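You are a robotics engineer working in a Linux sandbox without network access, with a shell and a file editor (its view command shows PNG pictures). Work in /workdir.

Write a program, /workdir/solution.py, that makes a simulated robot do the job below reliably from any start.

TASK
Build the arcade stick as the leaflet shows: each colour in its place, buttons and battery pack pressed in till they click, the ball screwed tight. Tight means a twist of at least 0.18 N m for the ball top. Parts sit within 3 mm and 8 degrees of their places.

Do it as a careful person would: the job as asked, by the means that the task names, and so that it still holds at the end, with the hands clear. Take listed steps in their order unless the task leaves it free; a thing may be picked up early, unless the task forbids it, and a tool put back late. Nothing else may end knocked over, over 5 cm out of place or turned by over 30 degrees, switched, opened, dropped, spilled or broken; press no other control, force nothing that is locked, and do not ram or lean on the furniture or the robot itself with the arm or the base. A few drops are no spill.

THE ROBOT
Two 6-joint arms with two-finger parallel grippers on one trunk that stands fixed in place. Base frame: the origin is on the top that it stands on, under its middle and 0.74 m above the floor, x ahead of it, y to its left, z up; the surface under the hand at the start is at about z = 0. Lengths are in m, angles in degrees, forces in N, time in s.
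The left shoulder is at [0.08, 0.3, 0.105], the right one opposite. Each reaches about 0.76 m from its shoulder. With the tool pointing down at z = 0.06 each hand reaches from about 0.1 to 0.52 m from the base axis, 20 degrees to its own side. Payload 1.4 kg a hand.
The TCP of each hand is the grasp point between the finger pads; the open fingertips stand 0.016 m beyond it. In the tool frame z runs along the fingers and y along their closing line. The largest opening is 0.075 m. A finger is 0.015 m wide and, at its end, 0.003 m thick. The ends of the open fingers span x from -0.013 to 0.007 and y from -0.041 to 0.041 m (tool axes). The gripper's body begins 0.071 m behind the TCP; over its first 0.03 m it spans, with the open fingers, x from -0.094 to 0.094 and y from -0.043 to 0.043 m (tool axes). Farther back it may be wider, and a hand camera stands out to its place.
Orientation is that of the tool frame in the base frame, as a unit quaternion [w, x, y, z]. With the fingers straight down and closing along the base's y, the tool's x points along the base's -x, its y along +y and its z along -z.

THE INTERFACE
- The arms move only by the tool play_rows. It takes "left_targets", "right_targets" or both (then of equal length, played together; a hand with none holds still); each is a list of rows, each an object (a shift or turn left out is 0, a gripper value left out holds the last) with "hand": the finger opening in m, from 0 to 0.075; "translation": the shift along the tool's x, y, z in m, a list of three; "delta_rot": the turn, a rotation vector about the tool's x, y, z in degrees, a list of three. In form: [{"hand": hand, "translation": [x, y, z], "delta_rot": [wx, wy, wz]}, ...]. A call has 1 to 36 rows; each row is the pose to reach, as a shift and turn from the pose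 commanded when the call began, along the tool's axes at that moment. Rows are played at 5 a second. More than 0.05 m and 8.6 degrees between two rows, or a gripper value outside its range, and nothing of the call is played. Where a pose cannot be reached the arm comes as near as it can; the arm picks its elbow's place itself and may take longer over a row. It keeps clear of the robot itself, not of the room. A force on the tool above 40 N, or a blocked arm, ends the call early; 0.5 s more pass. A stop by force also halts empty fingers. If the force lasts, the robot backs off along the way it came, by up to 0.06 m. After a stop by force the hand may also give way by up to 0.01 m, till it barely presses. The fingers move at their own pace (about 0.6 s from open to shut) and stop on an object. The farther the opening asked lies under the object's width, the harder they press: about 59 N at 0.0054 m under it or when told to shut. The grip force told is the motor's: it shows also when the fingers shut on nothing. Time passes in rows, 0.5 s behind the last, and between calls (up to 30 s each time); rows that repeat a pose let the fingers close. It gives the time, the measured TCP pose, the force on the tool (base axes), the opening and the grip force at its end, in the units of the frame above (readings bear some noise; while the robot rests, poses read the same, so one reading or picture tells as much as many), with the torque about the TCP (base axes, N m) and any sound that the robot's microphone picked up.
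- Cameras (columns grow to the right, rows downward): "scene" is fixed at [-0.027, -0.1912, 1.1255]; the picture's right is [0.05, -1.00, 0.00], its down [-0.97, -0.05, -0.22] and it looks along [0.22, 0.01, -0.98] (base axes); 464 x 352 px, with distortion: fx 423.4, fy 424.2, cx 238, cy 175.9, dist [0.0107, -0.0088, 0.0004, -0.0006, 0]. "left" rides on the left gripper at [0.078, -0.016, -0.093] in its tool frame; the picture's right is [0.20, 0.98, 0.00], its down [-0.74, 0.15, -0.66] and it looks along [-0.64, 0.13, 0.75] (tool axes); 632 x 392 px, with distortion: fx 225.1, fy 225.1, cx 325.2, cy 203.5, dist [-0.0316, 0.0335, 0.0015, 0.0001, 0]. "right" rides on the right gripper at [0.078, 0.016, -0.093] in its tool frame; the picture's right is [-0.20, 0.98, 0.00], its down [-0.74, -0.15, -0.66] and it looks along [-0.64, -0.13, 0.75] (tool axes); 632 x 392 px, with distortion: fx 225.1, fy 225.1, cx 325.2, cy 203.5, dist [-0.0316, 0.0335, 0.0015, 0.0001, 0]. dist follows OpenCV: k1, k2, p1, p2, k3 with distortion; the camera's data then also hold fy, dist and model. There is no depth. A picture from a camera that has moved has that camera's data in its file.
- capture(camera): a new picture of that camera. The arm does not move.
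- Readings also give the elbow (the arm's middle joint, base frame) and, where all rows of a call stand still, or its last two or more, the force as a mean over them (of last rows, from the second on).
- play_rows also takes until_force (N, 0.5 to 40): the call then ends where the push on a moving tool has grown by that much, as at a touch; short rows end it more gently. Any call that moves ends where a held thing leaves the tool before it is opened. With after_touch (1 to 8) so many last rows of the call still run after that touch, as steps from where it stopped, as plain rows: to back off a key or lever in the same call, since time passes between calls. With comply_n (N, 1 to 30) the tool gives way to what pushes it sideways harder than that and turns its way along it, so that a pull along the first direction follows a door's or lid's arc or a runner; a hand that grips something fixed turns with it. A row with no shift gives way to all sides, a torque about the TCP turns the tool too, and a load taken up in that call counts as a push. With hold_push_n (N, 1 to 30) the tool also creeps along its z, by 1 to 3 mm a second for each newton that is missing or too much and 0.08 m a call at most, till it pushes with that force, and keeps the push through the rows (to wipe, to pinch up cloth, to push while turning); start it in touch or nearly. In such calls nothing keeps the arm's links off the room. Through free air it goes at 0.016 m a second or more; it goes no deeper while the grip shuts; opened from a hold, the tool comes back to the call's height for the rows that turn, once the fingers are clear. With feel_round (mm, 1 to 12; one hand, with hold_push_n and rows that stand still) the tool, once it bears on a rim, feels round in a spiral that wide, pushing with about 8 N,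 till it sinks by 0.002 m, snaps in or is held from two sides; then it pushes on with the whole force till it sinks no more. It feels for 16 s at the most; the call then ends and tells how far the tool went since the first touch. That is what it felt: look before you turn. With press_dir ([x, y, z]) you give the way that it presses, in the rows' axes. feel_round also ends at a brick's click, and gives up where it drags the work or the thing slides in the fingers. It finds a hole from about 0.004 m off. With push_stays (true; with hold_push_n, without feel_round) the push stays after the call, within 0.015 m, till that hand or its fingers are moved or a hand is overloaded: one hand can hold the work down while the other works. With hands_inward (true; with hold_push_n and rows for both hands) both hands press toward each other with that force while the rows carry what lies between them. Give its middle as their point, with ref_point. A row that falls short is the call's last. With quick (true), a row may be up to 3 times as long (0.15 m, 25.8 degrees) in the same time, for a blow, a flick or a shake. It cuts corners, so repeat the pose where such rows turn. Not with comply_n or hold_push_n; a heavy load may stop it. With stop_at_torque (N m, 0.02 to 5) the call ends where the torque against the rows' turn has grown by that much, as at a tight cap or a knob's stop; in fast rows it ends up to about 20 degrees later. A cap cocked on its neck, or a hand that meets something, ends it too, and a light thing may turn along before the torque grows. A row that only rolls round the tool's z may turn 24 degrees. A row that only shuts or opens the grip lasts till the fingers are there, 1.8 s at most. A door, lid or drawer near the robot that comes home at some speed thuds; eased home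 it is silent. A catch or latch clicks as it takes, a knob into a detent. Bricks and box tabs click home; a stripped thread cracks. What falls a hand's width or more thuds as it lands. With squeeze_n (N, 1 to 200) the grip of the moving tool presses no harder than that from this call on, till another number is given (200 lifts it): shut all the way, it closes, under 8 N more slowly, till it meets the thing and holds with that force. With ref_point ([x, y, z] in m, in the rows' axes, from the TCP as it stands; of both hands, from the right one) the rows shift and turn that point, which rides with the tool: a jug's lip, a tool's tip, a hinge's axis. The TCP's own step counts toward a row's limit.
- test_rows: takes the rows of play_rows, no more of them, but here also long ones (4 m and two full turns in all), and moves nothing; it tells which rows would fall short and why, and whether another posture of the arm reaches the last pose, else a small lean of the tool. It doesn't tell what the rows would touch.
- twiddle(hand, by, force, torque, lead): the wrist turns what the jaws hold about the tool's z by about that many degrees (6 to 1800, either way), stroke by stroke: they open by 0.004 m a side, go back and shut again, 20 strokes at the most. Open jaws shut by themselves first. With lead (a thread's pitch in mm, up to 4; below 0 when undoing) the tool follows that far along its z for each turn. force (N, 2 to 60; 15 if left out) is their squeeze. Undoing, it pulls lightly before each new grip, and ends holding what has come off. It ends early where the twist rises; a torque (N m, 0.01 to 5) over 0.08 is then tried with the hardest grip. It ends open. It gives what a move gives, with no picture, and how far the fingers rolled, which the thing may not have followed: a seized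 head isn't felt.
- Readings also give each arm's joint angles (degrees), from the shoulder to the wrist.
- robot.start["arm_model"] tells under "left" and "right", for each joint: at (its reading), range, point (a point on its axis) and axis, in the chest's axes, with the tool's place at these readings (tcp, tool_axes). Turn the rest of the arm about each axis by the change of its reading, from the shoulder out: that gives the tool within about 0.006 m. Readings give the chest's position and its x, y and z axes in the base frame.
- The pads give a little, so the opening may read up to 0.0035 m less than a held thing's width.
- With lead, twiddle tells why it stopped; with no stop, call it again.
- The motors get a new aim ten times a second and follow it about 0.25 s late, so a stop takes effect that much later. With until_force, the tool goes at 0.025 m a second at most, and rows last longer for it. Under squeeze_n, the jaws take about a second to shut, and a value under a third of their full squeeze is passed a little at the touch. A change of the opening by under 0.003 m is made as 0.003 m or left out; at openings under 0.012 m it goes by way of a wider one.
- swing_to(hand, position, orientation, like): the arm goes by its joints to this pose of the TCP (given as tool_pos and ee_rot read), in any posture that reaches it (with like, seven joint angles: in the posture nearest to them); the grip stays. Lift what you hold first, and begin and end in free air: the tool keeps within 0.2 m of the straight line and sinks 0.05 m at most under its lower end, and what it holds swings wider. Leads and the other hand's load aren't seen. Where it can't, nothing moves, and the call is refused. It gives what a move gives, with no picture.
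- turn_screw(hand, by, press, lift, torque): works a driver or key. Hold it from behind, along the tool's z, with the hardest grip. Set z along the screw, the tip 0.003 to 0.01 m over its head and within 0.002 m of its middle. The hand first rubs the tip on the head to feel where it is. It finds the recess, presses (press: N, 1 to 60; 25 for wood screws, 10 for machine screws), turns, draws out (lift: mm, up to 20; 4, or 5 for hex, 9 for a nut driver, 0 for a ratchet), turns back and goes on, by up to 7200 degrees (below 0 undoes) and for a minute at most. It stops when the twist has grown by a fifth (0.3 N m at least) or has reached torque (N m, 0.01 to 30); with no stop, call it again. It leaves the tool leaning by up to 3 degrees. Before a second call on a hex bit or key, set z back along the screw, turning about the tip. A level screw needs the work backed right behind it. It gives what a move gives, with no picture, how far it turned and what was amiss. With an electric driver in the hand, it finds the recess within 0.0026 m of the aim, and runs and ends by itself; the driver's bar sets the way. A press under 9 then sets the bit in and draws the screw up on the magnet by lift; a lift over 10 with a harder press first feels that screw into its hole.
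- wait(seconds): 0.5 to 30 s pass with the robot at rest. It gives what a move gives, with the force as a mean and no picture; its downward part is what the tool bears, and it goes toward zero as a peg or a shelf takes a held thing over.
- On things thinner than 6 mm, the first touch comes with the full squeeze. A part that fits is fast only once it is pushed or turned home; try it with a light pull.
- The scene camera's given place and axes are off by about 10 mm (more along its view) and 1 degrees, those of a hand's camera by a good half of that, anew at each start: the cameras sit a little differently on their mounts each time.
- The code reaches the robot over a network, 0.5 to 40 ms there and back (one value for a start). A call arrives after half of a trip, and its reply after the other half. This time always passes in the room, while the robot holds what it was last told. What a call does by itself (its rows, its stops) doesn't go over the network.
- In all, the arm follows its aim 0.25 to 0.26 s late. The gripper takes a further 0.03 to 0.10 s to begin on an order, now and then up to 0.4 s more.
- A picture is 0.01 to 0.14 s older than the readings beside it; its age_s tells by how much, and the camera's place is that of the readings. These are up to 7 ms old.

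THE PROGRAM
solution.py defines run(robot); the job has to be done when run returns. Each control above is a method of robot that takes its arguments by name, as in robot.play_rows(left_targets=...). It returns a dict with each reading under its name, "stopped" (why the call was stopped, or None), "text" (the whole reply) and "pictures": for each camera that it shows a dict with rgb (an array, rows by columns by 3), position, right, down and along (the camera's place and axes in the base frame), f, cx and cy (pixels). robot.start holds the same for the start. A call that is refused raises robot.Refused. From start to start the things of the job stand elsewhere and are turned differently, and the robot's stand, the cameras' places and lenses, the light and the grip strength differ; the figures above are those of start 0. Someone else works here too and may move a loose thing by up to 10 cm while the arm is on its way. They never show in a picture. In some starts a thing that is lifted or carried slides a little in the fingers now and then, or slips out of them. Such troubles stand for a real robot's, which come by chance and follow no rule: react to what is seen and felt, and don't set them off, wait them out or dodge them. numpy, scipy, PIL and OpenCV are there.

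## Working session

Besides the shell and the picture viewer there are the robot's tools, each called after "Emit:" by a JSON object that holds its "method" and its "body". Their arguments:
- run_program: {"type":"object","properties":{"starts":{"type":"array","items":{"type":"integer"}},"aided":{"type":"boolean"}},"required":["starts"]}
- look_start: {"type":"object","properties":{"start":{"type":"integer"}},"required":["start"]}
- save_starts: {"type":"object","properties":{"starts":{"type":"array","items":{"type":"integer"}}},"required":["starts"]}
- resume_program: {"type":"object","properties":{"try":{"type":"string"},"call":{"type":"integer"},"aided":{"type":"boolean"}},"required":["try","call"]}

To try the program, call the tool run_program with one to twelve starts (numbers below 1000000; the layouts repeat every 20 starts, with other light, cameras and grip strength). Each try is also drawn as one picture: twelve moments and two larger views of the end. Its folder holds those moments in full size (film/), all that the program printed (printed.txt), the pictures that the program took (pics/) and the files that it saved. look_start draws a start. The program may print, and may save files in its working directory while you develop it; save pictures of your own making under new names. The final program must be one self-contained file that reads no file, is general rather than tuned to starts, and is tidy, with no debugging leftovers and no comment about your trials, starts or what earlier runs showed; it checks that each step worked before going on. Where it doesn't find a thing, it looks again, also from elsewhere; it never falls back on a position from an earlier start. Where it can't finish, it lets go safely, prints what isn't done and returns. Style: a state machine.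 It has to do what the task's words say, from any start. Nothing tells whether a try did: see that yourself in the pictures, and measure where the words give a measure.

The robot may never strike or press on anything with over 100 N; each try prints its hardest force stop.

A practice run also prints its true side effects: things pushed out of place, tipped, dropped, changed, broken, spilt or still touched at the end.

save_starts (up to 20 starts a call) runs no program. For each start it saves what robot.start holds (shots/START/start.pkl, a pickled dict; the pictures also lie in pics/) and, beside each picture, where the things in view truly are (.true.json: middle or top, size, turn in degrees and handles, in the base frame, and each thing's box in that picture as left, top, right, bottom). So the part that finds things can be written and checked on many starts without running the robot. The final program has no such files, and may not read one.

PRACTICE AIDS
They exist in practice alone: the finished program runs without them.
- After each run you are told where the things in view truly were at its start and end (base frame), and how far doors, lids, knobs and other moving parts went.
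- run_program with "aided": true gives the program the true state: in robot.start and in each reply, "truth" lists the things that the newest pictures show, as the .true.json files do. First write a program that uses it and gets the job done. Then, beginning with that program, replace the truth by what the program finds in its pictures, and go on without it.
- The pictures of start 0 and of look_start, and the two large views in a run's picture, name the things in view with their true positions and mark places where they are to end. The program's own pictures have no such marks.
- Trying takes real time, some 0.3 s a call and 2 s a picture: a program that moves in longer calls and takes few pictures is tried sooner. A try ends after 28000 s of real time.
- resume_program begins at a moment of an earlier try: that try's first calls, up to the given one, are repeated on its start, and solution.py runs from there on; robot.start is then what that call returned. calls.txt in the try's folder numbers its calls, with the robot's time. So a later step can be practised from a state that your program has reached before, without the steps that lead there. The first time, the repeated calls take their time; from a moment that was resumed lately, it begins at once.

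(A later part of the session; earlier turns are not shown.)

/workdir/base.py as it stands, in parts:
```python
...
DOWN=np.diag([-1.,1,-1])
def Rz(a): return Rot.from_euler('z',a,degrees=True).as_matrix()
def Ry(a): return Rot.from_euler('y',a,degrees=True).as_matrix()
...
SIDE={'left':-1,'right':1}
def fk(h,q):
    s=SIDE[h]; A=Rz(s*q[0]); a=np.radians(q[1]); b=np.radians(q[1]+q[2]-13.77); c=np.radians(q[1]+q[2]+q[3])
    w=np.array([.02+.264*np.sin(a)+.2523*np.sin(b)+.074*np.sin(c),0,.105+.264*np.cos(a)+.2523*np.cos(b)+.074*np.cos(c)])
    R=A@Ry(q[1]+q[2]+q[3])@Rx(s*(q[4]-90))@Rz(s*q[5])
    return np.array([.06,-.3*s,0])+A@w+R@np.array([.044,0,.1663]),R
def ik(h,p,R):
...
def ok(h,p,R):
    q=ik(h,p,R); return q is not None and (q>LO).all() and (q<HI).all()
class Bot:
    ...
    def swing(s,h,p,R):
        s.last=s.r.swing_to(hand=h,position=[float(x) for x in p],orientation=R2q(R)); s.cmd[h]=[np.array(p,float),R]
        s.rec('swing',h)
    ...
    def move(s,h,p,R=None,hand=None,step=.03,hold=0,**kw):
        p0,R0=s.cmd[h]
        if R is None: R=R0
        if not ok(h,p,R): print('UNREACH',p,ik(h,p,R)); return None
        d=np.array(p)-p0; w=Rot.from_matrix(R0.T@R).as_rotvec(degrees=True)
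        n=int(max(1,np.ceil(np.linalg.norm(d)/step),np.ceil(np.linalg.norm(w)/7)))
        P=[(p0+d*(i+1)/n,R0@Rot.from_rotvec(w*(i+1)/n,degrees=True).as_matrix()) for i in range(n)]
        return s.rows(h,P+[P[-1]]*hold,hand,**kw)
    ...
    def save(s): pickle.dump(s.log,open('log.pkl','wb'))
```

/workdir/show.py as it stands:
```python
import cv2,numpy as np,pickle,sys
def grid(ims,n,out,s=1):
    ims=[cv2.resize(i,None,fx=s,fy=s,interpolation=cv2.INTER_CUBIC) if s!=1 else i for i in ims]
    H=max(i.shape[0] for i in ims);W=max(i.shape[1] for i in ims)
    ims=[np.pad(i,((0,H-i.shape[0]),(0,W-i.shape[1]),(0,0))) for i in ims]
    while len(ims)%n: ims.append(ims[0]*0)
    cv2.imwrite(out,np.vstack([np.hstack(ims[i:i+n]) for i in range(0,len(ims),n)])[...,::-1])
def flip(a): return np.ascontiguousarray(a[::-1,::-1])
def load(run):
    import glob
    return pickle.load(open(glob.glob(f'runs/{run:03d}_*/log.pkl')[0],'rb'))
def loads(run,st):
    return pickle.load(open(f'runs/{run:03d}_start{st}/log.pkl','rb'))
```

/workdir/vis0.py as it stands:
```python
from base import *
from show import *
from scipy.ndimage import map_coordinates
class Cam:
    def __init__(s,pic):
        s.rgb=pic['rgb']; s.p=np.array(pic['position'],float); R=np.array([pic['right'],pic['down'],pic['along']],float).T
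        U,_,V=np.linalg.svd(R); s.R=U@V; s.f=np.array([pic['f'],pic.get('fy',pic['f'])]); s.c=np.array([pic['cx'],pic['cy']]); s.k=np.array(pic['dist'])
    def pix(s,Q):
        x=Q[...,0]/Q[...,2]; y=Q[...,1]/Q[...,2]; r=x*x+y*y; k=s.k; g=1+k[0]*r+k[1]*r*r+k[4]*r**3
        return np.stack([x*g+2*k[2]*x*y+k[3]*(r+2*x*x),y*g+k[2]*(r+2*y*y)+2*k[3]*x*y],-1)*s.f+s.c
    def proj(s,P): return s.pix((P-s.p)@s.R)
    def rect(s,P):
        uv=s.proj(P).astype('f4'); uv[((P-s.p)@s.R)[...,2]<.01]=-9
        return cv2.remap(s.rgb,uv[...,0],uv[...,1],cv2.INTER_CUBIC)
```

View /workdir/v/a.png

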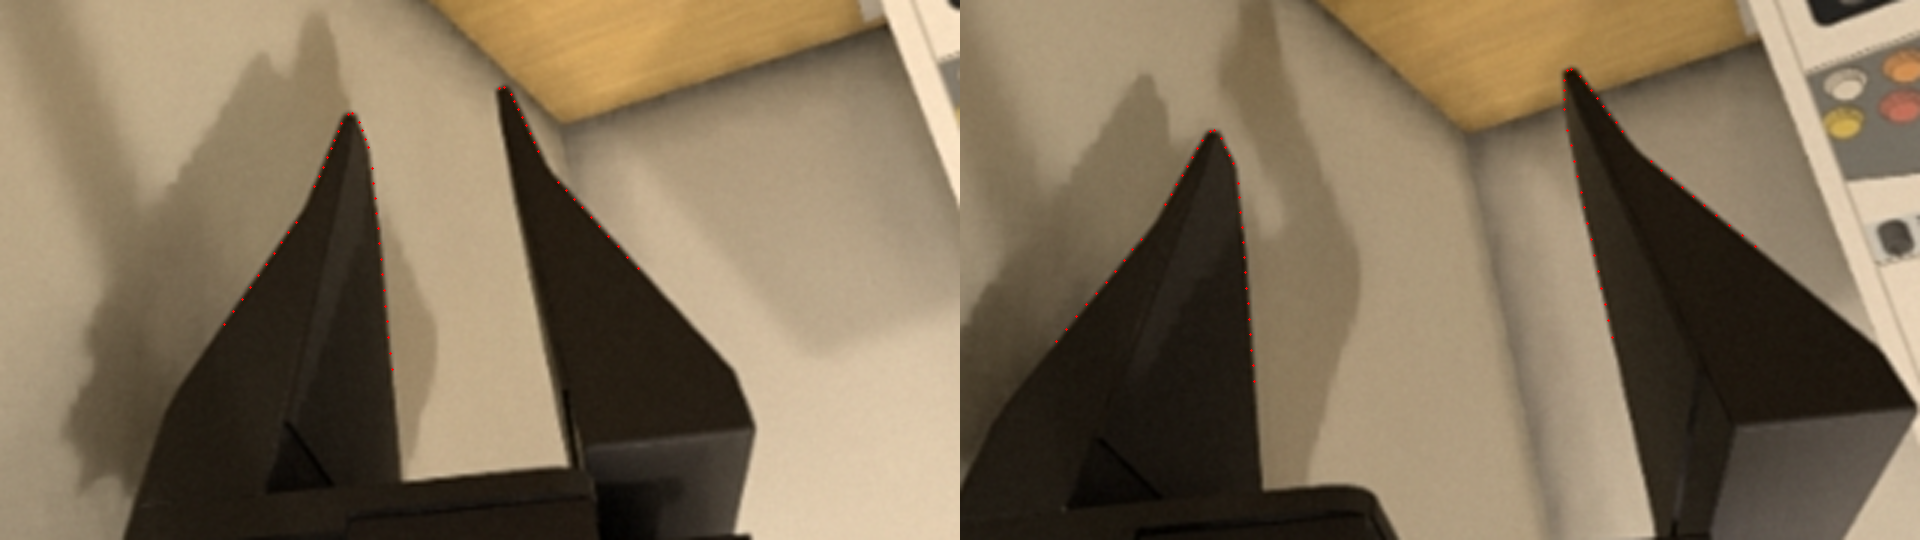

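```bash
cd /workdir && cat > fr.py <<'EOF'
from vis0 import *
np.set_printoptions(suppress=True,linewidth=200,precision=2)
def qmeas(r,h):
    q=np.delete(r[h+'_joint angles'],2).astype(float); p=np.array(r[h+'_tool_pos'])
    p0=fk(h,q)[0]; J=np.array([(fk(h,q+1e-3*e)[0]-p0)/1e-3 for e in np.eye(6)]).T
    return q+J.T@np.linalg.solve(J@J.T+np.eye(3)*(1e-4/.03)**2,p-p0), p-p0
rows=[]
for L in (load(4),loads(5,30),loads(5,50),loads(5,70)):
    prev={}
    for e in L:
        if e['kind'] in('rows','swing'):
            h=e['h']; q,d=qmeas(e['r'],h); c=ik(h,*e['cmd'])
            if h in prev: rows.append(np.r_[q-prev[h],c-q,d*1e3,q])
            prev[h]=q
rows=np.array(rows)
print(rows[24:66,:15])
for j in range(6):
    for s in(1,-1):
        for lo,hi in((.15,1),(1,5),(5,200)):
            m=(s*rows[:,j]>lo)&(s*rows[:,j]<hi); print(j,s,lo,m.sum(),rows[m,6+j].mean().round(2),rows[m,6+j].std().round(2),end=' | ')
        print()
EOF
python3 fr.py 2>/dev/null
```

```text
[[ -0.06   0.39  -0.62  -0.    -0.03  -0.19  -0.21   0.53  -0.84   0.17   0.12  -0.19   0.05   0.33   0.17]
 [ -0.43   0.22  -0.58   0.     0.02  -0.31   0.01   0.66  -0.67   0.23   0.09  -0.1    0.15   0.01  -0.05]
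 [  0.2   -0.03   0.     0.03  -0.    -0.     0.03   0.34  -0.26   0.13   0.1    0.12  -0.03  -0.12   0.15]
 [ -0.01  -0.01  -0.01  -0.     0.    -0.     0.25  -0.     0.16   0.08   0.09   0.34   0.07  -0.12   0.25]
 [  0.12   0.    -0.    -0.    -0.01   0.     0.36  -0.35   0.56   0.02   0.1    0.56  -0.02   0.01   0.25]
 [  0.15   0.02   0.59  -0.02   0.03   0.29   0.44  -0.71   0.37  -0.02   0.07   0.49   0.42  -0.26   0.15]
 [  0.15  -0.08   0.33   0.    -0.03   0.11   0.51  -0.98   0.44  -0.08   0.1    0.61  -0.     0.01  -0.1 ]
 [  0.42  -0.31   0.53  -0.06  -0.01   0.4    0.32  -1.01   0.31  -0.07   0.11   0.44  -0.43  -0.09  -0.12]
 [  0.25  -0.3    0.07   0.07   0.03   0.19   0.3   -1.05   0.63  -0.18   0.08   0.48   0.17  -0.23  -0.04]
 [ -0.09   0.01   0.    -0.01  -0.01  -0.1    0.16  -0.73   0.24  -0.12   0.09   0.34   0.14  -0.1   -0.14]
 [ -0.02  -0.01  -0.01   0.     0.01  -0.    -0.06  -0.37  -0.15  -0.08   0.08   0.12   0.24  -0.2   -0.04]
 [  0.1    0.08  -0.08   0.04  -0.     0.1    0.13  -0.18  -0.39  -0.07   0.08   0.31  -0.08  -0.41   0.03]
 [  0.13  -0.    -0.38   0.02  -0.02   0.2    0.28   0.1   -0.33  -0.05   0.1    0.39  -0.47  -0.38  -0.03]
 [  0.39   0.03  -0.13  -0.05   0.01   0.4    0.18   0.34  -0.53   0.05   0.09   0.27  -0.03  -0.15  -0.19]
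 [  0.14   0.28  -0.32   0.    -0.03   0.11   0.32   0.34  -0.54   0.09   0.12   0.44  -0.24   0.16   0.03]
 [  0.38   0.22  -0.28  -0.     0.01   0.4    0.21   0.4   -0.58   0.14   0.11   0.32  -0.19   0.01  -0.19]
 [ -0.1   -0.02   0.04  -0.04  -0.     0.     0.04   0.14  -0.29   0.13   0.11   0.04   0.22   0.34   0.18]
 [ -0.15   0.01  -0.04   0.05   0.03  -0.11  -0.1   -0.15   0.07   0.03   0.08  -0.13   0.04  -0.41  -0.09]
 [ -0.09  -0.03   0.05  -0.02  -0.01  -0.1   -0.29  -0.39   0.34   0.     0.09  -0.31   0.22  -0.11   0.28]
 [ -0.18  -0.05   0.01  -0.04  -0.01  -0.19  -0.4   -0.62   0.65  -0.     0.1   -0.4    0.25   0.16  -0.16]
 [ -0.38  -0.01   0.13   0.04  -0.01  -0.4   -0.31  -0.88   0.83  -0.09   0.11  -0.29  -0.2    0.04  -0.2 ]
 [ -0.23  -0.01   0.29  -0.     0.02  -0.2   -0.37  -1.15   0.85  -0.12   0.09  -0.38   0.03  -0.1   -0.1 ]
 [ -0.28  -0.34   0.58   0.02  -0.01  -0.3   -0.38  -1.08   0.58  -0.18   0.11  -0.37  -0.09   0.04   0.27]
 [  0.08  -0.     0.     0.     0.01  -0.    -0.17  -0.81   0.27  -0.14   0.09  -0.08   0.02  -0.12   0.27]
 [  0.12   0.01   0.    -0.01  -0.01   0.1    0.    -0.55  -0.04  -0.09   0.11   0.11  -0.05   0.06   0.17]
 [ -0.02   0.    -0.09   0.1    0.02  -0.     0.03  -0.56  -0.39   0.26   0.09   0.11   0.04  -0.15   0.13]
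 [ -0.01   0.03  -0.28   0.19   0.01  -0.     0.04  -0.59  -0.56   0.52   0.08   0.12   0.08  -0.24  -0.12]
 [  0.05  -0.03  -0.29   0.34  -0.03   0.01  -0.02  -0.56  -0.72   0.64   0.12   0.11  -0.44  -0.06   0.06]
 [ -0.04  -0.02  -0.51   0.41   0.02  -0.01   0.03  -0.54  -0.67   0.69   0.09   0.12  -0.2   -0.34   0.24]
 [  0.07   0.04  -0.53   0.44   0.02  -0.    -0.04  -0.57  -0.6    0.7    0.07   0.12   0.4   -0.21   0.04]
 [ -0.06  -0.     0.01  -0.09  -0.02   0.01   0.02  -0.58  -0.15   0.34   0.1    0.11   0.06  -0.01   0.01]
 [  0.08  -0.03   0.06  -0.11   0.01  -0.    -0.07  -0.55   0.25  -0.01   0.09   0.11   0.37   0.04   0.35]
 [  0.02   0.     0.33  -0.08  -0.01   0.    -0.08  -0.56   0.37  -0.38   0.1    0.11   0.03  -0.04   0.22]
 [ -0.01  -0.04   0.44  -0.32   0.01  -0.    -0.07  -0.51   0.38  -0.52   0.09   0.11   0.1   -0.14  -0.33]
 [ -0.07  -0.02   0.38  -0.4   -0.02   0.     0.    -0.48   0.45  -0.57   0.11   0.11   0.02   0.13  -0.07]
 [ -0.02   0.01   0.3   -0.31   0.01  -0.     0.02  -0.48   0.59  -0.71   0.1    0.11   0.15   0.05  -0.15]
 [ -0.04   0.03   0.23  -0.31   0.03  -0.01   0.06  -0.49   0.8   -0.86   0.07   0.12   0.34  -0.29  -0.49]
 [  0.03  -0.03   0.06  -0.01  -0.02   0.01   0.03  -0.48   0.31  -0.4    0.09   0.11   0.38   0.08  -0.13]
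 [ -0.02   0.01  -0.04   0.04   0.01  -0.01   0.05  -0.5   -0.09   0.01   0.08   0.12   0.04  -0.39  -0.39]
 [ 17.82 -15.78  20.59 -32.32   8.89  15.7    0.22  -0.42  -0.27  -0.38   0.74   0.06   0.02  -0.12  -0.11]
 [-13.03 -25.03  29.07 -32.8    1.32   3.3   -1.87  -1.46   1.16  -0.96   1.96   1.24  -0.11  -0.05   0.1 ]
 [  0.08   0.     0.02   0.01   0.21  -0.     0.14  -0.42  -0.29  -0.4    0.53   0.06  -0.07   0.11  -0.25]]
0 1 0.15 14 -0.37 0.75 | 0 1 1 3 0.33 0.07 | 0 1 5 25 0.24 0.16 | 
0 -1 0.15 18 -0.12 0.17 | 0 -1 1 10 -0.21 0.16 | 0 -1 5 22 -0.4 0.6 | 
1 1 0.15 7 0.53 0.12 | 1 1 1 2 0.33 0.18 | 1 1 5 46 0.72 0.2 | 
1 -1 0.15 14 -0.54 0.41 | 1 -1 1 8 -0.55 0.33 | 1 -1 5 37 -0.62 0.4 | 
2 1 0.15 13 0.5 0.29 | 2 1 1 4 0.53 0.42 | 2 1 5 41 0.44 0.53 | 
2 -1 0.15 11 -0.69 0.2 | 2 -1 1 1 -0.99 0.0 | 2 -1 5 50 -0.69 0.31 | 
3 1 0.15 10 -0.24 0.74 | 3 1 1 4 0.61 0.14 | 3 1 5 48 0.7 0.23 | 
3 -1 0.15 12 -0.44 0.34 | 3 -1 1 7 -0.27 0.55 | 3 -1 5 30 -0.74 0.31 | 
4 1 0.15 17 0.24 0.86 | 4 1 1 4 0.99 0.56 | 4 1 5 3 0.67 0.24 | 
4 -1 0.15 23 0.24 0.42 | 4 -1 1 4 2.5 0.53 | 4 -1 5 6 -0.49 0.17 | 
5 1 0.15 17 0.12 0.28 | 5 1 1 3 1.1 0.13 | 5 1 5 15 0.26 0.13 | 
5 -1 0.15 21 0.1 0.44 | 5 -1 1 4 -0.25 0.41 | 5 -1 5 15 -0.41 0.2 | 
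```

```bash
cd /workdir && cat >> fr.py <<'EOF'
print('----')
def jac(h,q):
    p0,R0=fk(h,q); J=[]
    for e in np.eye(6):
        p,R=fk(h,q+1e-3*e); J.append(np.r_[p-p0,Rot.from_matrix(R@R0.T).as_rotvec()]/np.radians(1e-3))
    return np.array(J).T
X=[];Y=[]
for L in (load(4)[:],loads(5,30)[:30],loads(5,50)[:30],loads(5,70)[:30]):
    for e in L:
        if e['kind'] in('rows','swing'):
            h=e['h']; q,d=qmeas(e['r'],h); c=ik(h,*e['cmd'])
            if abs(c-q).max()>1.3: continue
            X.append(np.radians(c-q)); Y.append(jac(h,q).T@np.r_[e['r'][h+'_ft_force'],e['r'][h+'_wrist_torque']])
X=np.array(X);Y=np.array(Y)
for j in range(6): print(j,np.polyfit(X[:,j],Y[:,j],1),np.corrcoef(X[:,j],Y[:,j])[0,1])
EOF
python3 fr.py 2>/dev/null | sed -n '/----/,$p'
cat > lay.py <<'EOF'
from vis0 import *
import json
out=[]
for i in (10,11,3,7,17,0):
    d=pickle.load(open(f'shots/{i}/start.pkl','rb')); c=Cam(d['pictures']['scene'])
    X,Y=np.meshgrid(np.arange(.75,-.2,-.0025),np.arange(.55,-.95,-.0025),indexing='ij')
    im=c.rect(np.stack([X,Y,X*0],-1)); im[20::40]=im[20::40]//2+[0,80,100]; im[:,20::40]=im[:,20::40]//2+[0,80,100]; im[300,:]=255; im[:,220]=255
    out.append(im)
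grid(out,3,'v/a.png')
EOF
python3 lay.py
```

```text
----
0 [-24.42   0.01] -0.47881778474976366
1 [12.8   0.04] 0.46443130602647986
2 [-43.63  -0.16] -0.6622616666335233
3 [25.67 -0.1 ] 0.43642848148336416
4 [-3.96  0.02] -0.18303427050536616
5 [-2.91  0.01] -0.30406178928812533
```

View /workdir/v/a.png

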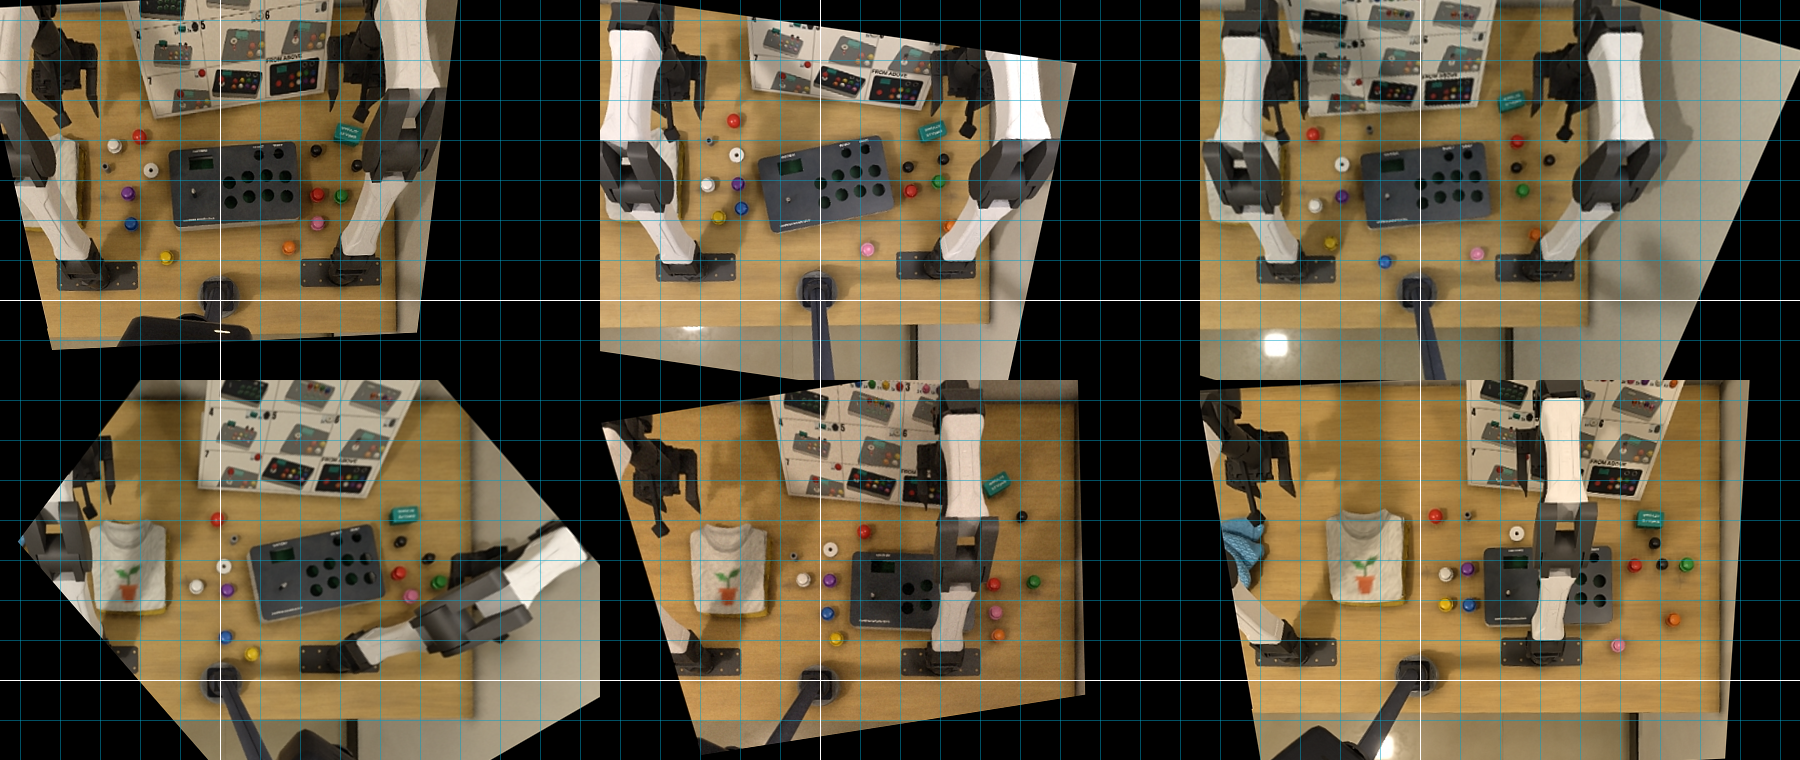

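```bash
cd /workdir && cat > e3.py <<'EOF'
import sys
def run(robot):
    b=Bot(robot); so=sys.stdout; sys.stdout=open('out.txt','w')
    try:
        b.swing('right',[.36,-.295,.14],DOWN); b.swing('left',[.36,.295,.14],DOWN)
        h='right'
        def test(p,R):
            p0,R0=b.cmd[h]; mid=np.array([.3,-.3,.14])
            rows=[dict(translation=[float(x) for x in R0.T@(np.array(P)-p0)],delta_rot=[float(x) for x in Rot.from_matrix(R0.T@R).as_rotvec(degrees=True)]) for P in (mid,[p[0],p[1],.14],p)]
            return robot.test_rows(right_targets=rows)
        print(test([.1,-.3,.03],DOWN))
        for z in (.035,.075,.11):
            for r in (.08,.10,.12,.14,.16,.18,.2):
                for yaw in (0,20,40,60,80,100):
                    t=test([.06+r,-.3,z],Rz(yaw)@DOWN)['text']; print(z,r,yaw,t[:260].replace('\n',' '))
                    if 'short' not in t or 'no row' in t.lower(): break
        for p in ([.07,-.09,.035],[.05,-.06,.035],[.07,.0,.035],[.1,.1,.035],[.07,-.45,.035],[.06,-.42,.035]):
            for yaw in (0,45,90,-90):
                print(p,yaw,test(p,Rz(yaw)@DOWN)['text'][:260].replace('\n',' '))
        b.move(h,[.3,-.4,.1],DOWN,hand=0.)
        b.move(h,[.17,-.06,.12],Rz(60)@DOWN)
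        b.move(h,[.17,-.06,.045],Rz(60)@DOWN)
        for z in (.03,.02,.01,0,-.01,-.02,-.03,-.01,.01,.04):
            b.move(h,[.17,-.06,z],hold=3)
        b.move(h,[.17,-.06,.0],step=.004,until_force=6); print(b.last['text'])
        b.rows(h,[b.cmd[h]]*8,hold_push_n=20); print(b.last['text'])
        b.rows(h,[b.cmd[h]]*3); print(b.last['text'])
    finally: b.save(); sys.stdout.close(); sys.stdout=so
EOF
sed -i 's/b.move(h,\[.3,-.4,.1\],DOWN,hand=0.)/b.move(h,[.3,-.2,.14],DOWN,hand=0.)/; s/\.17,-\.06/.12,-.03/g' e3.py; cat base.py e3.py > solution.py
```

```text
(no output)
```

Emit:
{"method": "run_program", "body": {"starts": [10], "aided": true}}

```text
start 10: the program ran to its end; ended at 26 s after 98 calls; force stops 0; side effects: none; picture: runs/006_start10/film.png
truly, at the start (base frame, m): arcade stick case middle [0.263, -0.042, 0.044], turned -87.0 degrees; dust cover middle [0.315, 0.162, 0.004], turned -71.0 degrees; lever sleeve middle [0.321, 0.269, 0.011], turned -81.0 degrees; red arcade button middle [0.245, -0.243, 0.014], turned -92.0 degrees; yellow arcade button middle [0.099, 0.126, 0.014], turned -113.0 degrees; green arcade button middle [0.241, -0.299, 0.014], turned -98.0 degrees; blue arcade button middle [0.182, 0.209, 0.014], turned -117.0 degrees; orange arcade button middle [0.118, -0.171, 0.014], turned -61.0 degrees; white arcade button middle [0.372, 0.247, 0.014], turned -76.0 degrees; purple arcade button middle [0.256, 0.216, 0.014], turned -84.0 degrees; pink arcade button middle [0.177, -0.242, 0.014], turned -95.0 degrees; small black button middle [0.353, -0.241, 0.014], turned -106.0 degrees; small black button middle [0.315, -0.34, 0.014], turned -70.0 degrees; battery pack middle [0.386,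 -0.316, 0.016], turned -105.0 degrees; ball top middle [0.393, 0.186, 0.016], turned -113.0 degrees; folded white t-shirt middle [0.294, 0.42, 0.031], turned -89.0 degrees
truly, at the end (base frame, m): arcade stick case middle [0.263, -0.042, 0.044], turned -87.0 degrees; dust cover middle [0.315, 0.162, 0.004], turned -71.0 degrees; lever sleeve middle [0.321, 0.269, 0.011], turned -81.0 degrees; yellow arcade button middle [0.099, 0.126, 0.014], turned -113.0 degrees; blue arcade button middle [0.182, 0.209, 0.014], turned -117.0 degrees; orange arcade button middle [0.118, -0.171, 0.014], turned -61.0 degrees; white arcade button middle [0.372, 0.247, 0.014], turned -76.0 degrees; purple arcade button middle [0.256, 0.216, 0.014], turned -84.0 degrees; small black button middle [0.353, -0.241, 0.014], turned -106.0 degrees; small black button middle [0.315, -0.34, 0.014], turned -70.0 degrees; battery pack middle [0.386, -0.316, 0.016], turned -105.0 degrees; ball top middle [0.393, 0.186, 0.016], turned -113.0 degrees; folded white t-shirt middle [0.294, 0.42, 0.031], turned -89.0 degrees; folded yellow t-shirt middle [0.286, 0.412, 0.01], turned -91.0 degrees; leaflet middle [0.566, -0.042, 0.133], turned -82.0 degrees
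```

```bash
cd /workdir && grep -v -E "^(left_|chest|right_elbow|right_open|right_fin)" runs/006_start10/out.txt | cut -c1-260 | awk 'NR<200' | head -c 14000
```

```text
swing right t 0.9 cmd [ 0.36  -0.295  0.14 ] err [ 2.5  1.1 -1.2] [0.5 0.3 0.1] F [2.3, -0.7, 0.2] op 0.075 0.1  
swing left t 1.7 cmd [0.36  0.295 0.14 ] err [ 4.7 -0.2 -2.6] [-0.5  0.   0. ] F [4.7, -0.1, 0.0] op 0.075 0.1  
{'stopped': None, 'text': 'right hand would fall short: row 2, 3 (row 2: joint 4 at its end (1 is at the shoulder); short by 0.041 m and 0.0 degrees; no clear posture reaches the last pose from here)', 'right hand would fall short': 'row 2, 3 (row 2: joint 4 a
0.035 0.08 0 right hand would fall short: row 3 (row 3: the arm would meet the robot's body; short by 0.086 m and 0.0 degrees; no clear posture reaches the last pose from here; it does with the tool turned by [-21.0, 21.0, 0.0] degrees about the base axes)
0.035 0.08 20 right hand would fall short: row 3 (row 3: the arm would meet the robot's body; short by 0.087 m and 0.0 degrees; no clear posture reaches the last pose from here)
0.035 0.08 40 right hand would fall short: row 2, 3 (row 2: joint 4 at its end (1 is at the shoulder); short by 0.01 m and 0.0 degrees; no clear posture reaches the last pose from here; it does with the tool turned by [3.0, 30.0, 0.0] degrees about the base ax
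0.035 0.08 60 right hand would fall short: row 2, 3 (row 2: the arm would meet the robot's body; short by 0.021 m and 0.0 degrees; no clear posture reaches the last pose from here)
0.035 0.08 80 right hand would fall short: row 2, 3 (row 2: joint 4 at its end (1 is at the shoulder); short by 0.036 m and 0.0 degrees; no clear posture reaches the last pose from here)
0.035 0.08 100 right hand would fall short: row 2, 3 (row 2: joint 4 at its end (1 is at the shoulder); short by 0.051 m and 0.0 degrees; no clear posture reaches the last pose from here)
0.035 0.1 0 right hand would fall short: row 3 (row 3: the arm would meet the robot's body; short by 0.07 m and 0.0 degrees; no clear posture reaches the last pose from here; it does with the tool turned by [-21.0, 21.0, 0.0] degrees about the base axes)
0.035 0.1 20 right hand would fall short: row 3 (row 3: the arm would meet the robot's body; short by 0.071 m and 0.0 degrees; no clear posture reaches the last pose from here; it does with the tool turned by [13.0, 27.0, 0.0] degrees about the base axes)
0.035 0.1 40 right hand would fall short: row 3 (row 3: the arm would meet the robot's body; short by 0.047 m and 0.0 degrees; no clear posture reaches the last pose from here; it does with the tool turned by [11.0, 10.0, 0.0] degrees about the base axes)
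0.035 0.1 60 right hand would fall short: row 3 (row 3: the arm would meet the robot's body; short by 0.103 m and 0.0 degrees; no clear posture reaches the last pose from here; it does with the tool turned by [-8.0, 29.0, 0.0] degrees about the base axes)
0.035 0.1 80 right hand would fall short: row 2, 3 (row 2: joint 4 at its end (1 is at the shoulder); short by 0.013 m and 0.0 degrees; no clear posture reaches the last pose from here; it does with the tool turned by [-17.0, 25.0, 0.0] degrees about the base 
0.035 0.1 100 right hand would fall short: row 2, 3 (row 2: joint 4 at its end (1 is at the shoulder); short by 0.033 m and 0.0 degrees; no clear posture reaches the last pose from here; it does with the tool turned by [-5.0, 30.0, 0.0] degrees about the base 
0.035 0.12 0 right hand would fall short: row 3 (row 3: the arm would meet the robot's body; short by 0.051 m and 0.0 degrees; no clear posture reaches the last pose from here; it does with the tool turned by [-30.0, 0.0, 0.0] degrees about the base axes)
0.035 0.12 20 right hand would fall short: row 3 (row 3: the arm would meet the robot's body; short by 0.051 m and 0.0 degrees; no clear posture reaches the last pose from here; it does with the tool turned by [-10.0, 28.0, 0.0] degrees about the base axes)
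0.035 0.12 40 right hand would fall short: row 3 (row 3: the arm would meet the robot's body; short by 0.029 m and 0.0 degrees; no clear posture reaches the last pose from here; it does with the tool turned by [1.0, 15.0, 0.0] degrees about the base axes)
0.035 0.12 60 right hand would fall short: row 3 (row 3: the arm would meet the robot's body; short by 0.024 m and 0.0 degrees; no clear posture reaches the last pose from here; it does with the tool turned by [-14.0, -4.0, 0.0] degrees about the base axes)
0.035 0.12 80 right hand would fall short: row 3 (row 3: the arm would meet the robot's body; short by 0.045 m and 0.0 degrees; no clear posture reaches the last pose from here; it does with the tool turned by [-9.0, 12.0, 0.0] degrees about the base axes)
0.035 0.12 100 right hand would fall short: row 2, 3 (row 2: joint 4 at its end (1 is at the shoulder); short by 0.011 m and 0.0 degrees; no clear posture reaches the last pose from here; it does with the tool turned by [-12.0, 9.0, 0.0] degrees about the base
0.035 0.14 0 right hand would fall short: row 3 (row 3: the arm would meet the robot's body; short by 0.032 m and 0.0 degrees; no clear posture reaches the last pose from here; it does with the tool turned by [-11.0, 11.0, 0.0] degrees about the base axes)
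0.035 0.14 20 right hand would fall short: row 3 (row 3: the arm would meet the robot's body; short by 0.034 m and 0.0 degrees; no clear posture reaches the last pose from here; it does with the tool turned by [-5.0, 14.0, 0.0] degrees about the base axes)
0.035 0.14 40 every row is in reach
0.035 0.16 0 every row is in reach
0.035 0.18 0 every row is in reach
0.035 0.2 0 every row is in reach
0.075 0.08 0 right hand would fall short: row 3 (row 3: the arm would meet the robot's body; short by 0.046 m and 0.0 degrees; no clear posture reaches the last pose from here; it does with the tool turned by [-30.0, 0.0, 0.0] degrees about the base axes)
0.075 0.08 20 right hand would fall short: row 3 (row 3: the arm would meet the robot's body; short by 0.047 m and 0.0 degrees; no clear posture reaches the last pose from here; it does with the tool turned by [13.0, 27.0, 0.0] degrees about the base axes)
0.075 0.08 40 right hand would fall short: row 2, 3 (row 2: joint 4 at its end (1 is at the shoulder); short by 0.01 m and 0.0 degrees; no clear posture reaches the last pose from here)
0.075 0.08 60 right hand would fall short: row 2, 3 (row 2: the arm would meet the robot's body; short by 0.021 m and 0.0 degrees; no clear posture reaches the last pose from here)
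0.075 0.08 80 right hand would fall short: row 2, 3 (row 2: joint 4 at its end (1 is at the shoulder); short by 0.036 m and 0.0 degrees; no clear posture reaches the last pose from here)
0.075 0.08 100 right hand would fall short: row 2, 3 (row 2: joint 4 at its end (1 is at the shoulder); short by 0.051 m and 0.0 degrees; no clear posture reaches the last pose from here)
0.075 0.1 0 right hand would fall short: row 3 (row 3: the arm would meet the robot's body; short by 0.03 m and 0.0 degrees; no clear posture reaches the last pose from here; it does with the tool turned by [-11.0, 11.0, 0.0] degrees about the base axes)
0.075 0.1 20 right hand would fall short: row 3 (row 3: the arm would meet the robot's body; short by 0.031 m and 0.0 degrees; no clear posture reaches the last pose from here; it does with the tool turned by [6.0, 14.0, 0.0] degrees about the base axes)
0.075 0.1 40 right hand would fall short: row 3 (row 3: the arm would meet the robot's body; short by 0.007 m and 0.0 degrees; no clear posture reaches the last pose from here; it does with the tool turned by [-10.0, 11.0, 0.0] degrees about the base axes)
0.075 0.1 60 right hand would fall short: row 3 (row 3: the arm would meet the robot's body; short by 0.064 m and 0.0 degrees; no clear posture reaches the last pose from here; it does with the tool turned by [-26.0, 15.0, 0.0] degrees about the base axes)
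0.075 0.1 80 right hand would fall short: row 2, 3 (row 2: joint 4 at its end (1 is at the shoulder); short by 0.013 m and 0.0 degrees; no clear posture reaches the last pose from here)
0.075 0.1 100 right hand would fall short: row 2, 3 (row 2: joint 4 at its end (1 is at the shoulder); short by 0.033 m and 0.0 degrees; no clear posture reaches the last pose from here)
0.075 0.12 0 right hand would fall short: row 3 (row 3: the arm would meet the robot's body; short by 0.011 m and 0.0 degrees; no clear posture reaches the last pose from here; it does with the tool turned by [-15.0, 0.0, 0.0] degrees about the base axes)
0.075 0.12 20 right hand would fall short: row 3 (row 3: the arm would meet the robot's body; short by 0.011 m and 0.0 degrees; no clear posture reaches the last pose from here; it does with the tool turned by [-5.0, 14.0, 0.0] degrees about the base axes)
0.075 0.12 40 every row is in reach
0.075 0.14 0 every row is in reach
0.075 0.16 0 every row is in reach
0.075 0.18 0 every row is in reach
0.075 0.2 0 every row is in reach
0.11 0.08 0 right hand would fall short: row 3 (row 3: the arm would meet the robot's body; short by 0.011 m and 0.0 degrees; no clear posture reaches the last pose from here; it does with the tool turned by [-15.0, 0.0, 0.0] degrees about the base axes)
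0.11 0.08 20 right hand would fall short: row 3 (row 3: the arm would meet the robot's body; short by 0.012 m and 0.0 degrees; no clear posture reaches the last pose from here; it does with the tool turned by [6.0, 14.0, 0.0] degrees about the base axes)
0.11 0.08 40 right hand would fall short: row 2, 3 (row 2: joint 4 at its end (1 is at the shoulder); short by 0.01 m and 0.0 degrees; no clear posture reaches the last pose from here)
0.11 0.08 60 right hand would fall short: row 2, 3 (row 2: the arm would meet the robot's body; short by 0.021 m and 0.0 degrees; no clear posture reaches the last pose from here)
0.11 0.08 80 right hand would fall short: row 2, 3 (row 2: joint 4 at its end (1 is at the shoulder); short by 0.036 m and 0.0 degrees; no clear posture reaches the last pose from here)
0.11 0.08 100 right hand would fall short: row 2, 3 (row 2: joint 4 at its end (1 is at the shoulder); short by 0.051 m and 0.0 degrees; no clear posture reaches the last pose from here)
0.11 0.1 0 every row is in reach
0.11 0.12 0 every row is in reach
0.11 0.14 0 every row is in reach
0.11 0.16 0 every row is in reach
0.11 0.18 0 every row is in reach
0.11 0.2 0 every row is in reach
[0.07, -0.09, 0.035] 0 every row is in reach
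[0.07, -0.09, 0.035] 45 every row is in reach
[0.07, -0.09, 0.035] 90 right hand would fall short: row 3 (row 3: the arm would meet the robot's body; short by 0.044 m and 0.0 degrees; no clear posture reaches the last pose from here; it does with the tool turned by [0.0, 15.0, 0.0] degrees about the base 
[0.07, -0.09, 0.035] -90 right hand would fall short: row 2, 3 (row 2: joint 4, 6 at its end (1 is at the shoulder); short by 0.148 m and 0.0 degrees; no clear posture reaches the last pose from here)
[0.05, -0.06, 0.035] 0 right hand would fall short: row 3 (row 3: the arm would meet the robot's body; short by 0.032 m and 0.0 degrees; no clear posture reaches the last pose from here)
[0.05, -0.06, 0.035] 45 right hand would fall short: row 3 (row 3: the arm would meet the robot's body; short by 0.047 m and 0.0 degrees; no clear posture reaches the last pose from here)
[0.05, -0.06, 0.035] 90 right hand would fall short: row 3 (row 3: the arm would meet the robot's body; short by 0.092 m and 0.0 degrees; no clear posture reaches the last pose from here)
[0.05, -0.06, 0.035] -90 right hand would fall short: row 2, 3 (row 2: joint 4, 6 at its end (1 is at the shoulder); short by 0.185 m and 0.0 degrees; no clear posture reaches the last pose from here)
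[0.07, 0.0, 0.035] 0 right hand would fall short: row 3 (row 3: the arm would meet the robot's body; short by 0.09 m and 0.0 degrees; no clear posture reaches the last pose from here; it does with the tool turned by [-15.0, 0.0, 0.0] degrees about the base axe
[0.07, 0.0, 0.035] 45 right hand would fall short: row 3 (row 3: the arm would meet the robot's body; short by 0.028 m and 0.0 degrees; no clear posture reaches the last pose from here)
[0.07, 0.0, 0.035] 90 right hand would fall short: row 3 (row 3: the arm would meet the robot's body; short by 0.075 m and 0.0 degrees; no clear posture reaches the last pose from here)
[0.07, 0.0, 0.035] -90 right hand would fall short: row 2, 3 (row 2: joint 6 at its end (1 is at the shoulder); short by 0.222 m and 0.0 degrees; no clear posture reaches the last pose from here)
[0.1, 0.1, 0.035] 0 every row is in reach
[0.1, 0.1, 0.035] 45 right hand would fall short: row 2 (row 2: joint 4 at its end (1 is at the shoulder); short by 0.036 m and 0.0 degrees; another posture of the arm reaches the last pose)
[0.1, 0.1, 0.035] 90 right hand would fall short: row 2 (row 2: joint 4 at its end (1 is at the shoulder); short by 0.05 m and 0.0 degrees; another posture of the arm reaches the last pose)
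[0.1, 0.1, 0.035] -90 right hand would fall short: row 2, 3 (row 2: joint 6 at its end (1 is at the shoulder); short by 0.293 m and 0.0 degrees; no clear posture reaches the last pose from here)
[0.07, -0.45, 0.035] 0 right hand would fall short: row 3 (row 3: the arm would meet the robot's body; short by 0.041 m and 0.0 degrees; no clear posture reaches the last pose from here)
[0.07, -0.45, 0.035] 45 right hand would fall short: row 2, 3 (row 2: joint 4 at its end (1 is at the shoulder); short by 0.057 m and 0.0 degrees; no clear posture reaches the last pose from here)
[0.07, -0.45, 0.035] 90 right hand would fall short: row 2, 3 (row 2: joint 4 at its end (1 is at the shoulder); short by 0.142 m and 0.0 degrees; no clear posture reaches the last pose from here)
[0.07, -0.45, 0.035] -90 right hand would fall short: row 3 (row 3: the arm would meet the robot's body; short by 0.006 m and 0.0 degrees; no clear posture reaches the last pose from here; it does with the tool turned by [0.0, 15.0, 0.0] degrees about the base
[0.06, -0.42, 0.035] 0 right hand would fall short: row 3 (row 3: the arm would meet the robot's body; short by 0.044 m
```

```bash
cd /workdir && grep -v -E "^(left_|chest|right_elbow|right_open|right_fin|0\.|\[|time_s|right_ee|right joints)" runs/006_start10/out.txt | tail -n +4 | cut -c1-330
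```

```text
rows right t 4.2 cmd [ 0.3  -0.2   0.14] err [ 0.1 -1.  -1.6] [0.5 1.  0.3] F [2.5, 0.5, 1.0] op 0.0 40.7  
rows right t 6.5 cmd [ 0.12 -0.03  0.12] err [ 1.5 -2.9  2. ] [-0.3  0.5 -0.8] F [-0.2, -2.8, -1.4] op 0.0 40.5  
rows right t 7.6 cmd [ 0.12  -0.03   0.045] err [1.1 1.9 6.1] [ 0.8  0.3 -0.7] F [0.0, 0.8, 1.9] op 0.0 40.9  
rows right t 9.0 cmd [ 0.12 -0.03  0.03] err [0.7 0.5 5.6] [ 0.6  0.3 -0.7] F [0.6, -0.5, 1.3] op 0.0 41.2  
rows right t 10.3 cmd [ 0.12 -0.03  0.02] err [1.  1.3 5.7] [ 0.6  0.3 -0.7] F [-0.4, 0.2, 1.4] op 0.0 40.9  
rows right t 11.6 cmd [ 0.12 -0.03  0.01] err [0.6 1.6 8.1] [ 0.6  0.3 -0.7] F [1.0, 0.9, 6.0] op 0.0 41.3  
rows right t 12.9 cmd [ 0.12 -0.03  0.  ] err [ 0.5  1.7 17.6] [ 0.6  0.3 -0.7] F [0.4, 2.3, 13.2] op 0.0 40.6  
rows right t 14.3 cmd [ 0.12 -0.03 -0.01] err [ 0.4  1.8 27.2] [ 0.6  0.3 -0.7] F [1.3, 1.5, 19.8] op 0.0 40.9  
rows right t 15.6 cmd [ 0.12 -0.03 -0.02] err [ 0.4  1.2 36.4] [ 0.6  0.3 -0.7] F [2.5, -0.1, 25.7] op 0.0 40.5  
rows right t 16.9 cmd [ 0.12 -0.03 -0.03] err [-0.1 -0.3 44.9] [ 0.4  0.4 -0.7] F [1.3, 1.5, 31.5] op 0.0 40.7  
rows right t 18.3 cmd [ 0.12 -0.03 -0.01] err [ 0.5  1.7 27.2] [ 0.8  0.2 -0.7] F [0.2, 0.9, 18.3] op 0.0 40.4  
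rows right t 19.6 cmd [ 0.12 -0.03  0.01] err [0.9 1.7 7.8] [ 0.8  0.2 -0.5] F [0.3, -0.7, 4.4] op 0.0 40.8  
rows right t 20.9 cmd [ 0.12 -0.03  0.04] err [-0.4 -3.1 -6.3] [-1.1  0.7 -0.5] F [1.3, 0.3, -1.7] op 0.0 40.7  
rows right t 23.2 cmd [ 0.12 -0.03  0.  ] err [ 0.4  1.1 18.4] [ 0.5  0.4 -0.5] F [0.1, 1.1, 0.7] op 0.0 40.9 stopped in row 9 (right hand): the force on the tool changed by as much as was asked; the commanded pose now lies on the row's line, as far along as the tool got ["stopped in row 9 (right hand): the force on the tool cha
right_tool_pos: [0.1204, -0.0289, 0.0184]
right_ft_force: [0.1, 1.1, 0.7]
right_wrist_torque: [-0.01, -0.04, 0.0]
right_joint angles: [74.8, 14.9, 0.0, 112.6, 52.2, 89.5, 15.3]
stopped in row 9 (right hand): the force on the tool changed by as much as was asked; the commanded pose now lies on the row's line, as far along as the tool got
rows right t 25.3 cmd [ 0.12 -0.03  0.  ] err [-0.3  1.8 17. ] [ 0.4  0.4 -0.3] F [2.0, 1.1, 18.2] op 0.0 40.1  
right_tool_pos: [0.1197, -0.0282, 0.017]
right_ft_force: [2.0, 1.1, 18.2]
right_mean force: [1.02, 0.82, 14.56]
right_wrist_torque: [0.02, -0.03, -0.03]
right_joint angles: [75.0, 15.0, 0.0, 112.7, 51.9, 89.6, 15.3]
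rows right t 26.4 cmd [ 0.12 -0.03  0.  ] err [-0.3  1.8 17. ] [ 0.4  0.4 -0.3] F [1.4, 1.9, 19.4] op 0.0 40.8  
right_tool_pos: [0.1197, -0.0282, 0.017]
right_ft_force: [1.4, 1.9, 19.4]
right_mean force: [1.21, 1.52, 18.91]
right_wrist_torque: [0.07, -0.04, -0.01]
right_joint angles: [75.0, 15.0, 0.0, 112.7, 51.9, 89.6, 15.3]
```

```bash
cd /workdir && cat > e4.py <<'EOF'
import sys,time
def run(robot):
    b=Bot(robot); so=sys.stdout; sys.stdout=open('out.txt','w'); D=[]
    rng=np.random.default_rng(0); t0=time.time()
    try:
        b.swing('right',[.32,-.295,.12],DOWN); b.swing('left',[.32,.295,.12],DOWN)
        b.move('right',b.cmd['right'][0],hand=.04,hold=3);b.move('left',b.cmd['left'][0],hand=.04,hold=3)
        while len(D)<2400:
            h='right' if rng.random()<.7 else 'left'; s=SIDE[h]; base=np.array([.06,-.3*s,0])
            if len(D)%5<3:
                a=rng.uniform(-100,100); p=base+Rz(a)@[rng.uniform(.06,.19),0,0]; tilt=rng.uniform(-10,35); kind=0
            else:
                p=np.array([rng.uniform(.04,.18),-s*rng.uniform(-.12,.2),0]); a=np.degrees(np.arctan2(*(p-base)[1::-1])); tilt=rng.uniform(-15,15); kind=1
            p[2]=rng.choice([.025,.035,rng.uniform(.03,.15)]); R=Rz(a+rng.uniform(-110,110))@Ry(tilt)@DOWN
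            if not ok(h,p,R): continue
            p0,R0=b.cmd[h]; mid=base+Rz(a)@[.26,0,.1] if kind==0 else np.array([.27,p[1],.1])
            rows=[dict(translation=[float(x) for x in R0.T@(np.array(P)-p0)],delta_rot=[float(x) for x in Rot.from_matrix(R0.T@Q).as_rotvec(degrees=True)]) for P,Q in ((mid,Rz(a)@DOWN if kind==0 else DOWN),(mid,R),(p,R))]
            D.append((h,kind,p,R,robot.test_rows(**{h+'_targets':rows})['text']))
            if time.time()-t0>450: break
    finally: pickle.dump(D,open('log.pkl','wb')); sys.stdout.close(); sys.stdout=so
EOF
cat base.py e4.py > solution.py
```

```text
(no output)
```

Emit:
{"method": "run_program", "body": {"starts": [1]}}

```text
start 1: the program ran to its end; ended at 86 s after 2404 calls; force stops 0; side effects: none; picture: runs/007_start1/film.png
truly, at the start (base frame, m): arcade stick case middle [0.255, -0.221, 0.044], turned -89.0 degrees; dust cover middle [0.26, 0.029, 0.004], turned -91.0 degrees; lever sleeve middle [0.368, 0.018, 0.011], turned -115.0 degrees; red arcade button middle [0.261, -0.442, 0.014], turned -93.0 degrees; yellow arcade button middle [0.143, 0.051, 0.014], turned -89.0 degrees; green arcade button middle [0.261, -0.524, 0.014], turned -93.0 degrees; blue arcade button middle [0.094, -0.144, 0.014], turned -104.0 degrees; white arcade button middle [0.202, 0.057, 0.014], turned -69.0 degrees; purple arcade button middle [0.381, -0.128, 0.014], turned -89.0 degrees; small black button middle [0.379, -0.418, 0.014], turned -95.0 degrees; small black button middle [0.381, -0.495, 0.014], turned -55.0 degrees; battery pack middle [0.473, -0.441, 0.016], turned -59.0 degrees; ball top middle [0.395, -0.063, 0.016], turned -73.0 degrees; folded white t-shirt middle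 [0.294, 0.22, 0.031], turned -89.0 degrees; folded yellow t-shirt middle [0.286, 0.212, 0.01], turned -91.0 degrees; leaflet middle [0.563, -0.133, 0.133], turned -91.0 degrees
truly, at the end (base frame, m): arcade stick case middle [0.255, -0.221, 0.044], turned -89.0 degrees; dust cover middle [0.26, 0.029, 0.004], turned -91.0 degrees; lever sleeve middle [0.368, 0.018, 0.011], turned -115.0 degrees; red arcade button middle [0.261, -0.442, 0.014], turned -93.0 degrees; yellow arcade button middle [0.143, 0.051, 0.014], turned -89.0 degrees; green arcade button middle [0.261, -0.524, 0.014], turned -93.0 degrees; blue arcade button middle [0.094, -0.144, 0.014], turned -104.0 degrees; white arcade button middle [0.202, 0.057, 0.014], turned -69.0 degrees; purple arcade button middle [0.381, -0.128, 0.014], turned -89.0 degrees; small black button middle [0.379, -0.418, 0.014], turned -95.0 degrees; small black button middle [0.381, -0.495, 0.014], turned -55.0 degrees; battery pack middle [0.473, -0.441, 0.016], turned -59.0 degrees; ball top middle [0.395, -0.063, 0.016], turned -73.0 degrees; folded white t-shirt middle [0.294, 0.22, 0.031], turned -89.0 degrees; folded yellow t-shirt middle [0.286, 0.212, 0.01], turned -91.0 degrees; leaflet middle [0.563, -0.133, 0.133], turned -91.0 degrees
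```

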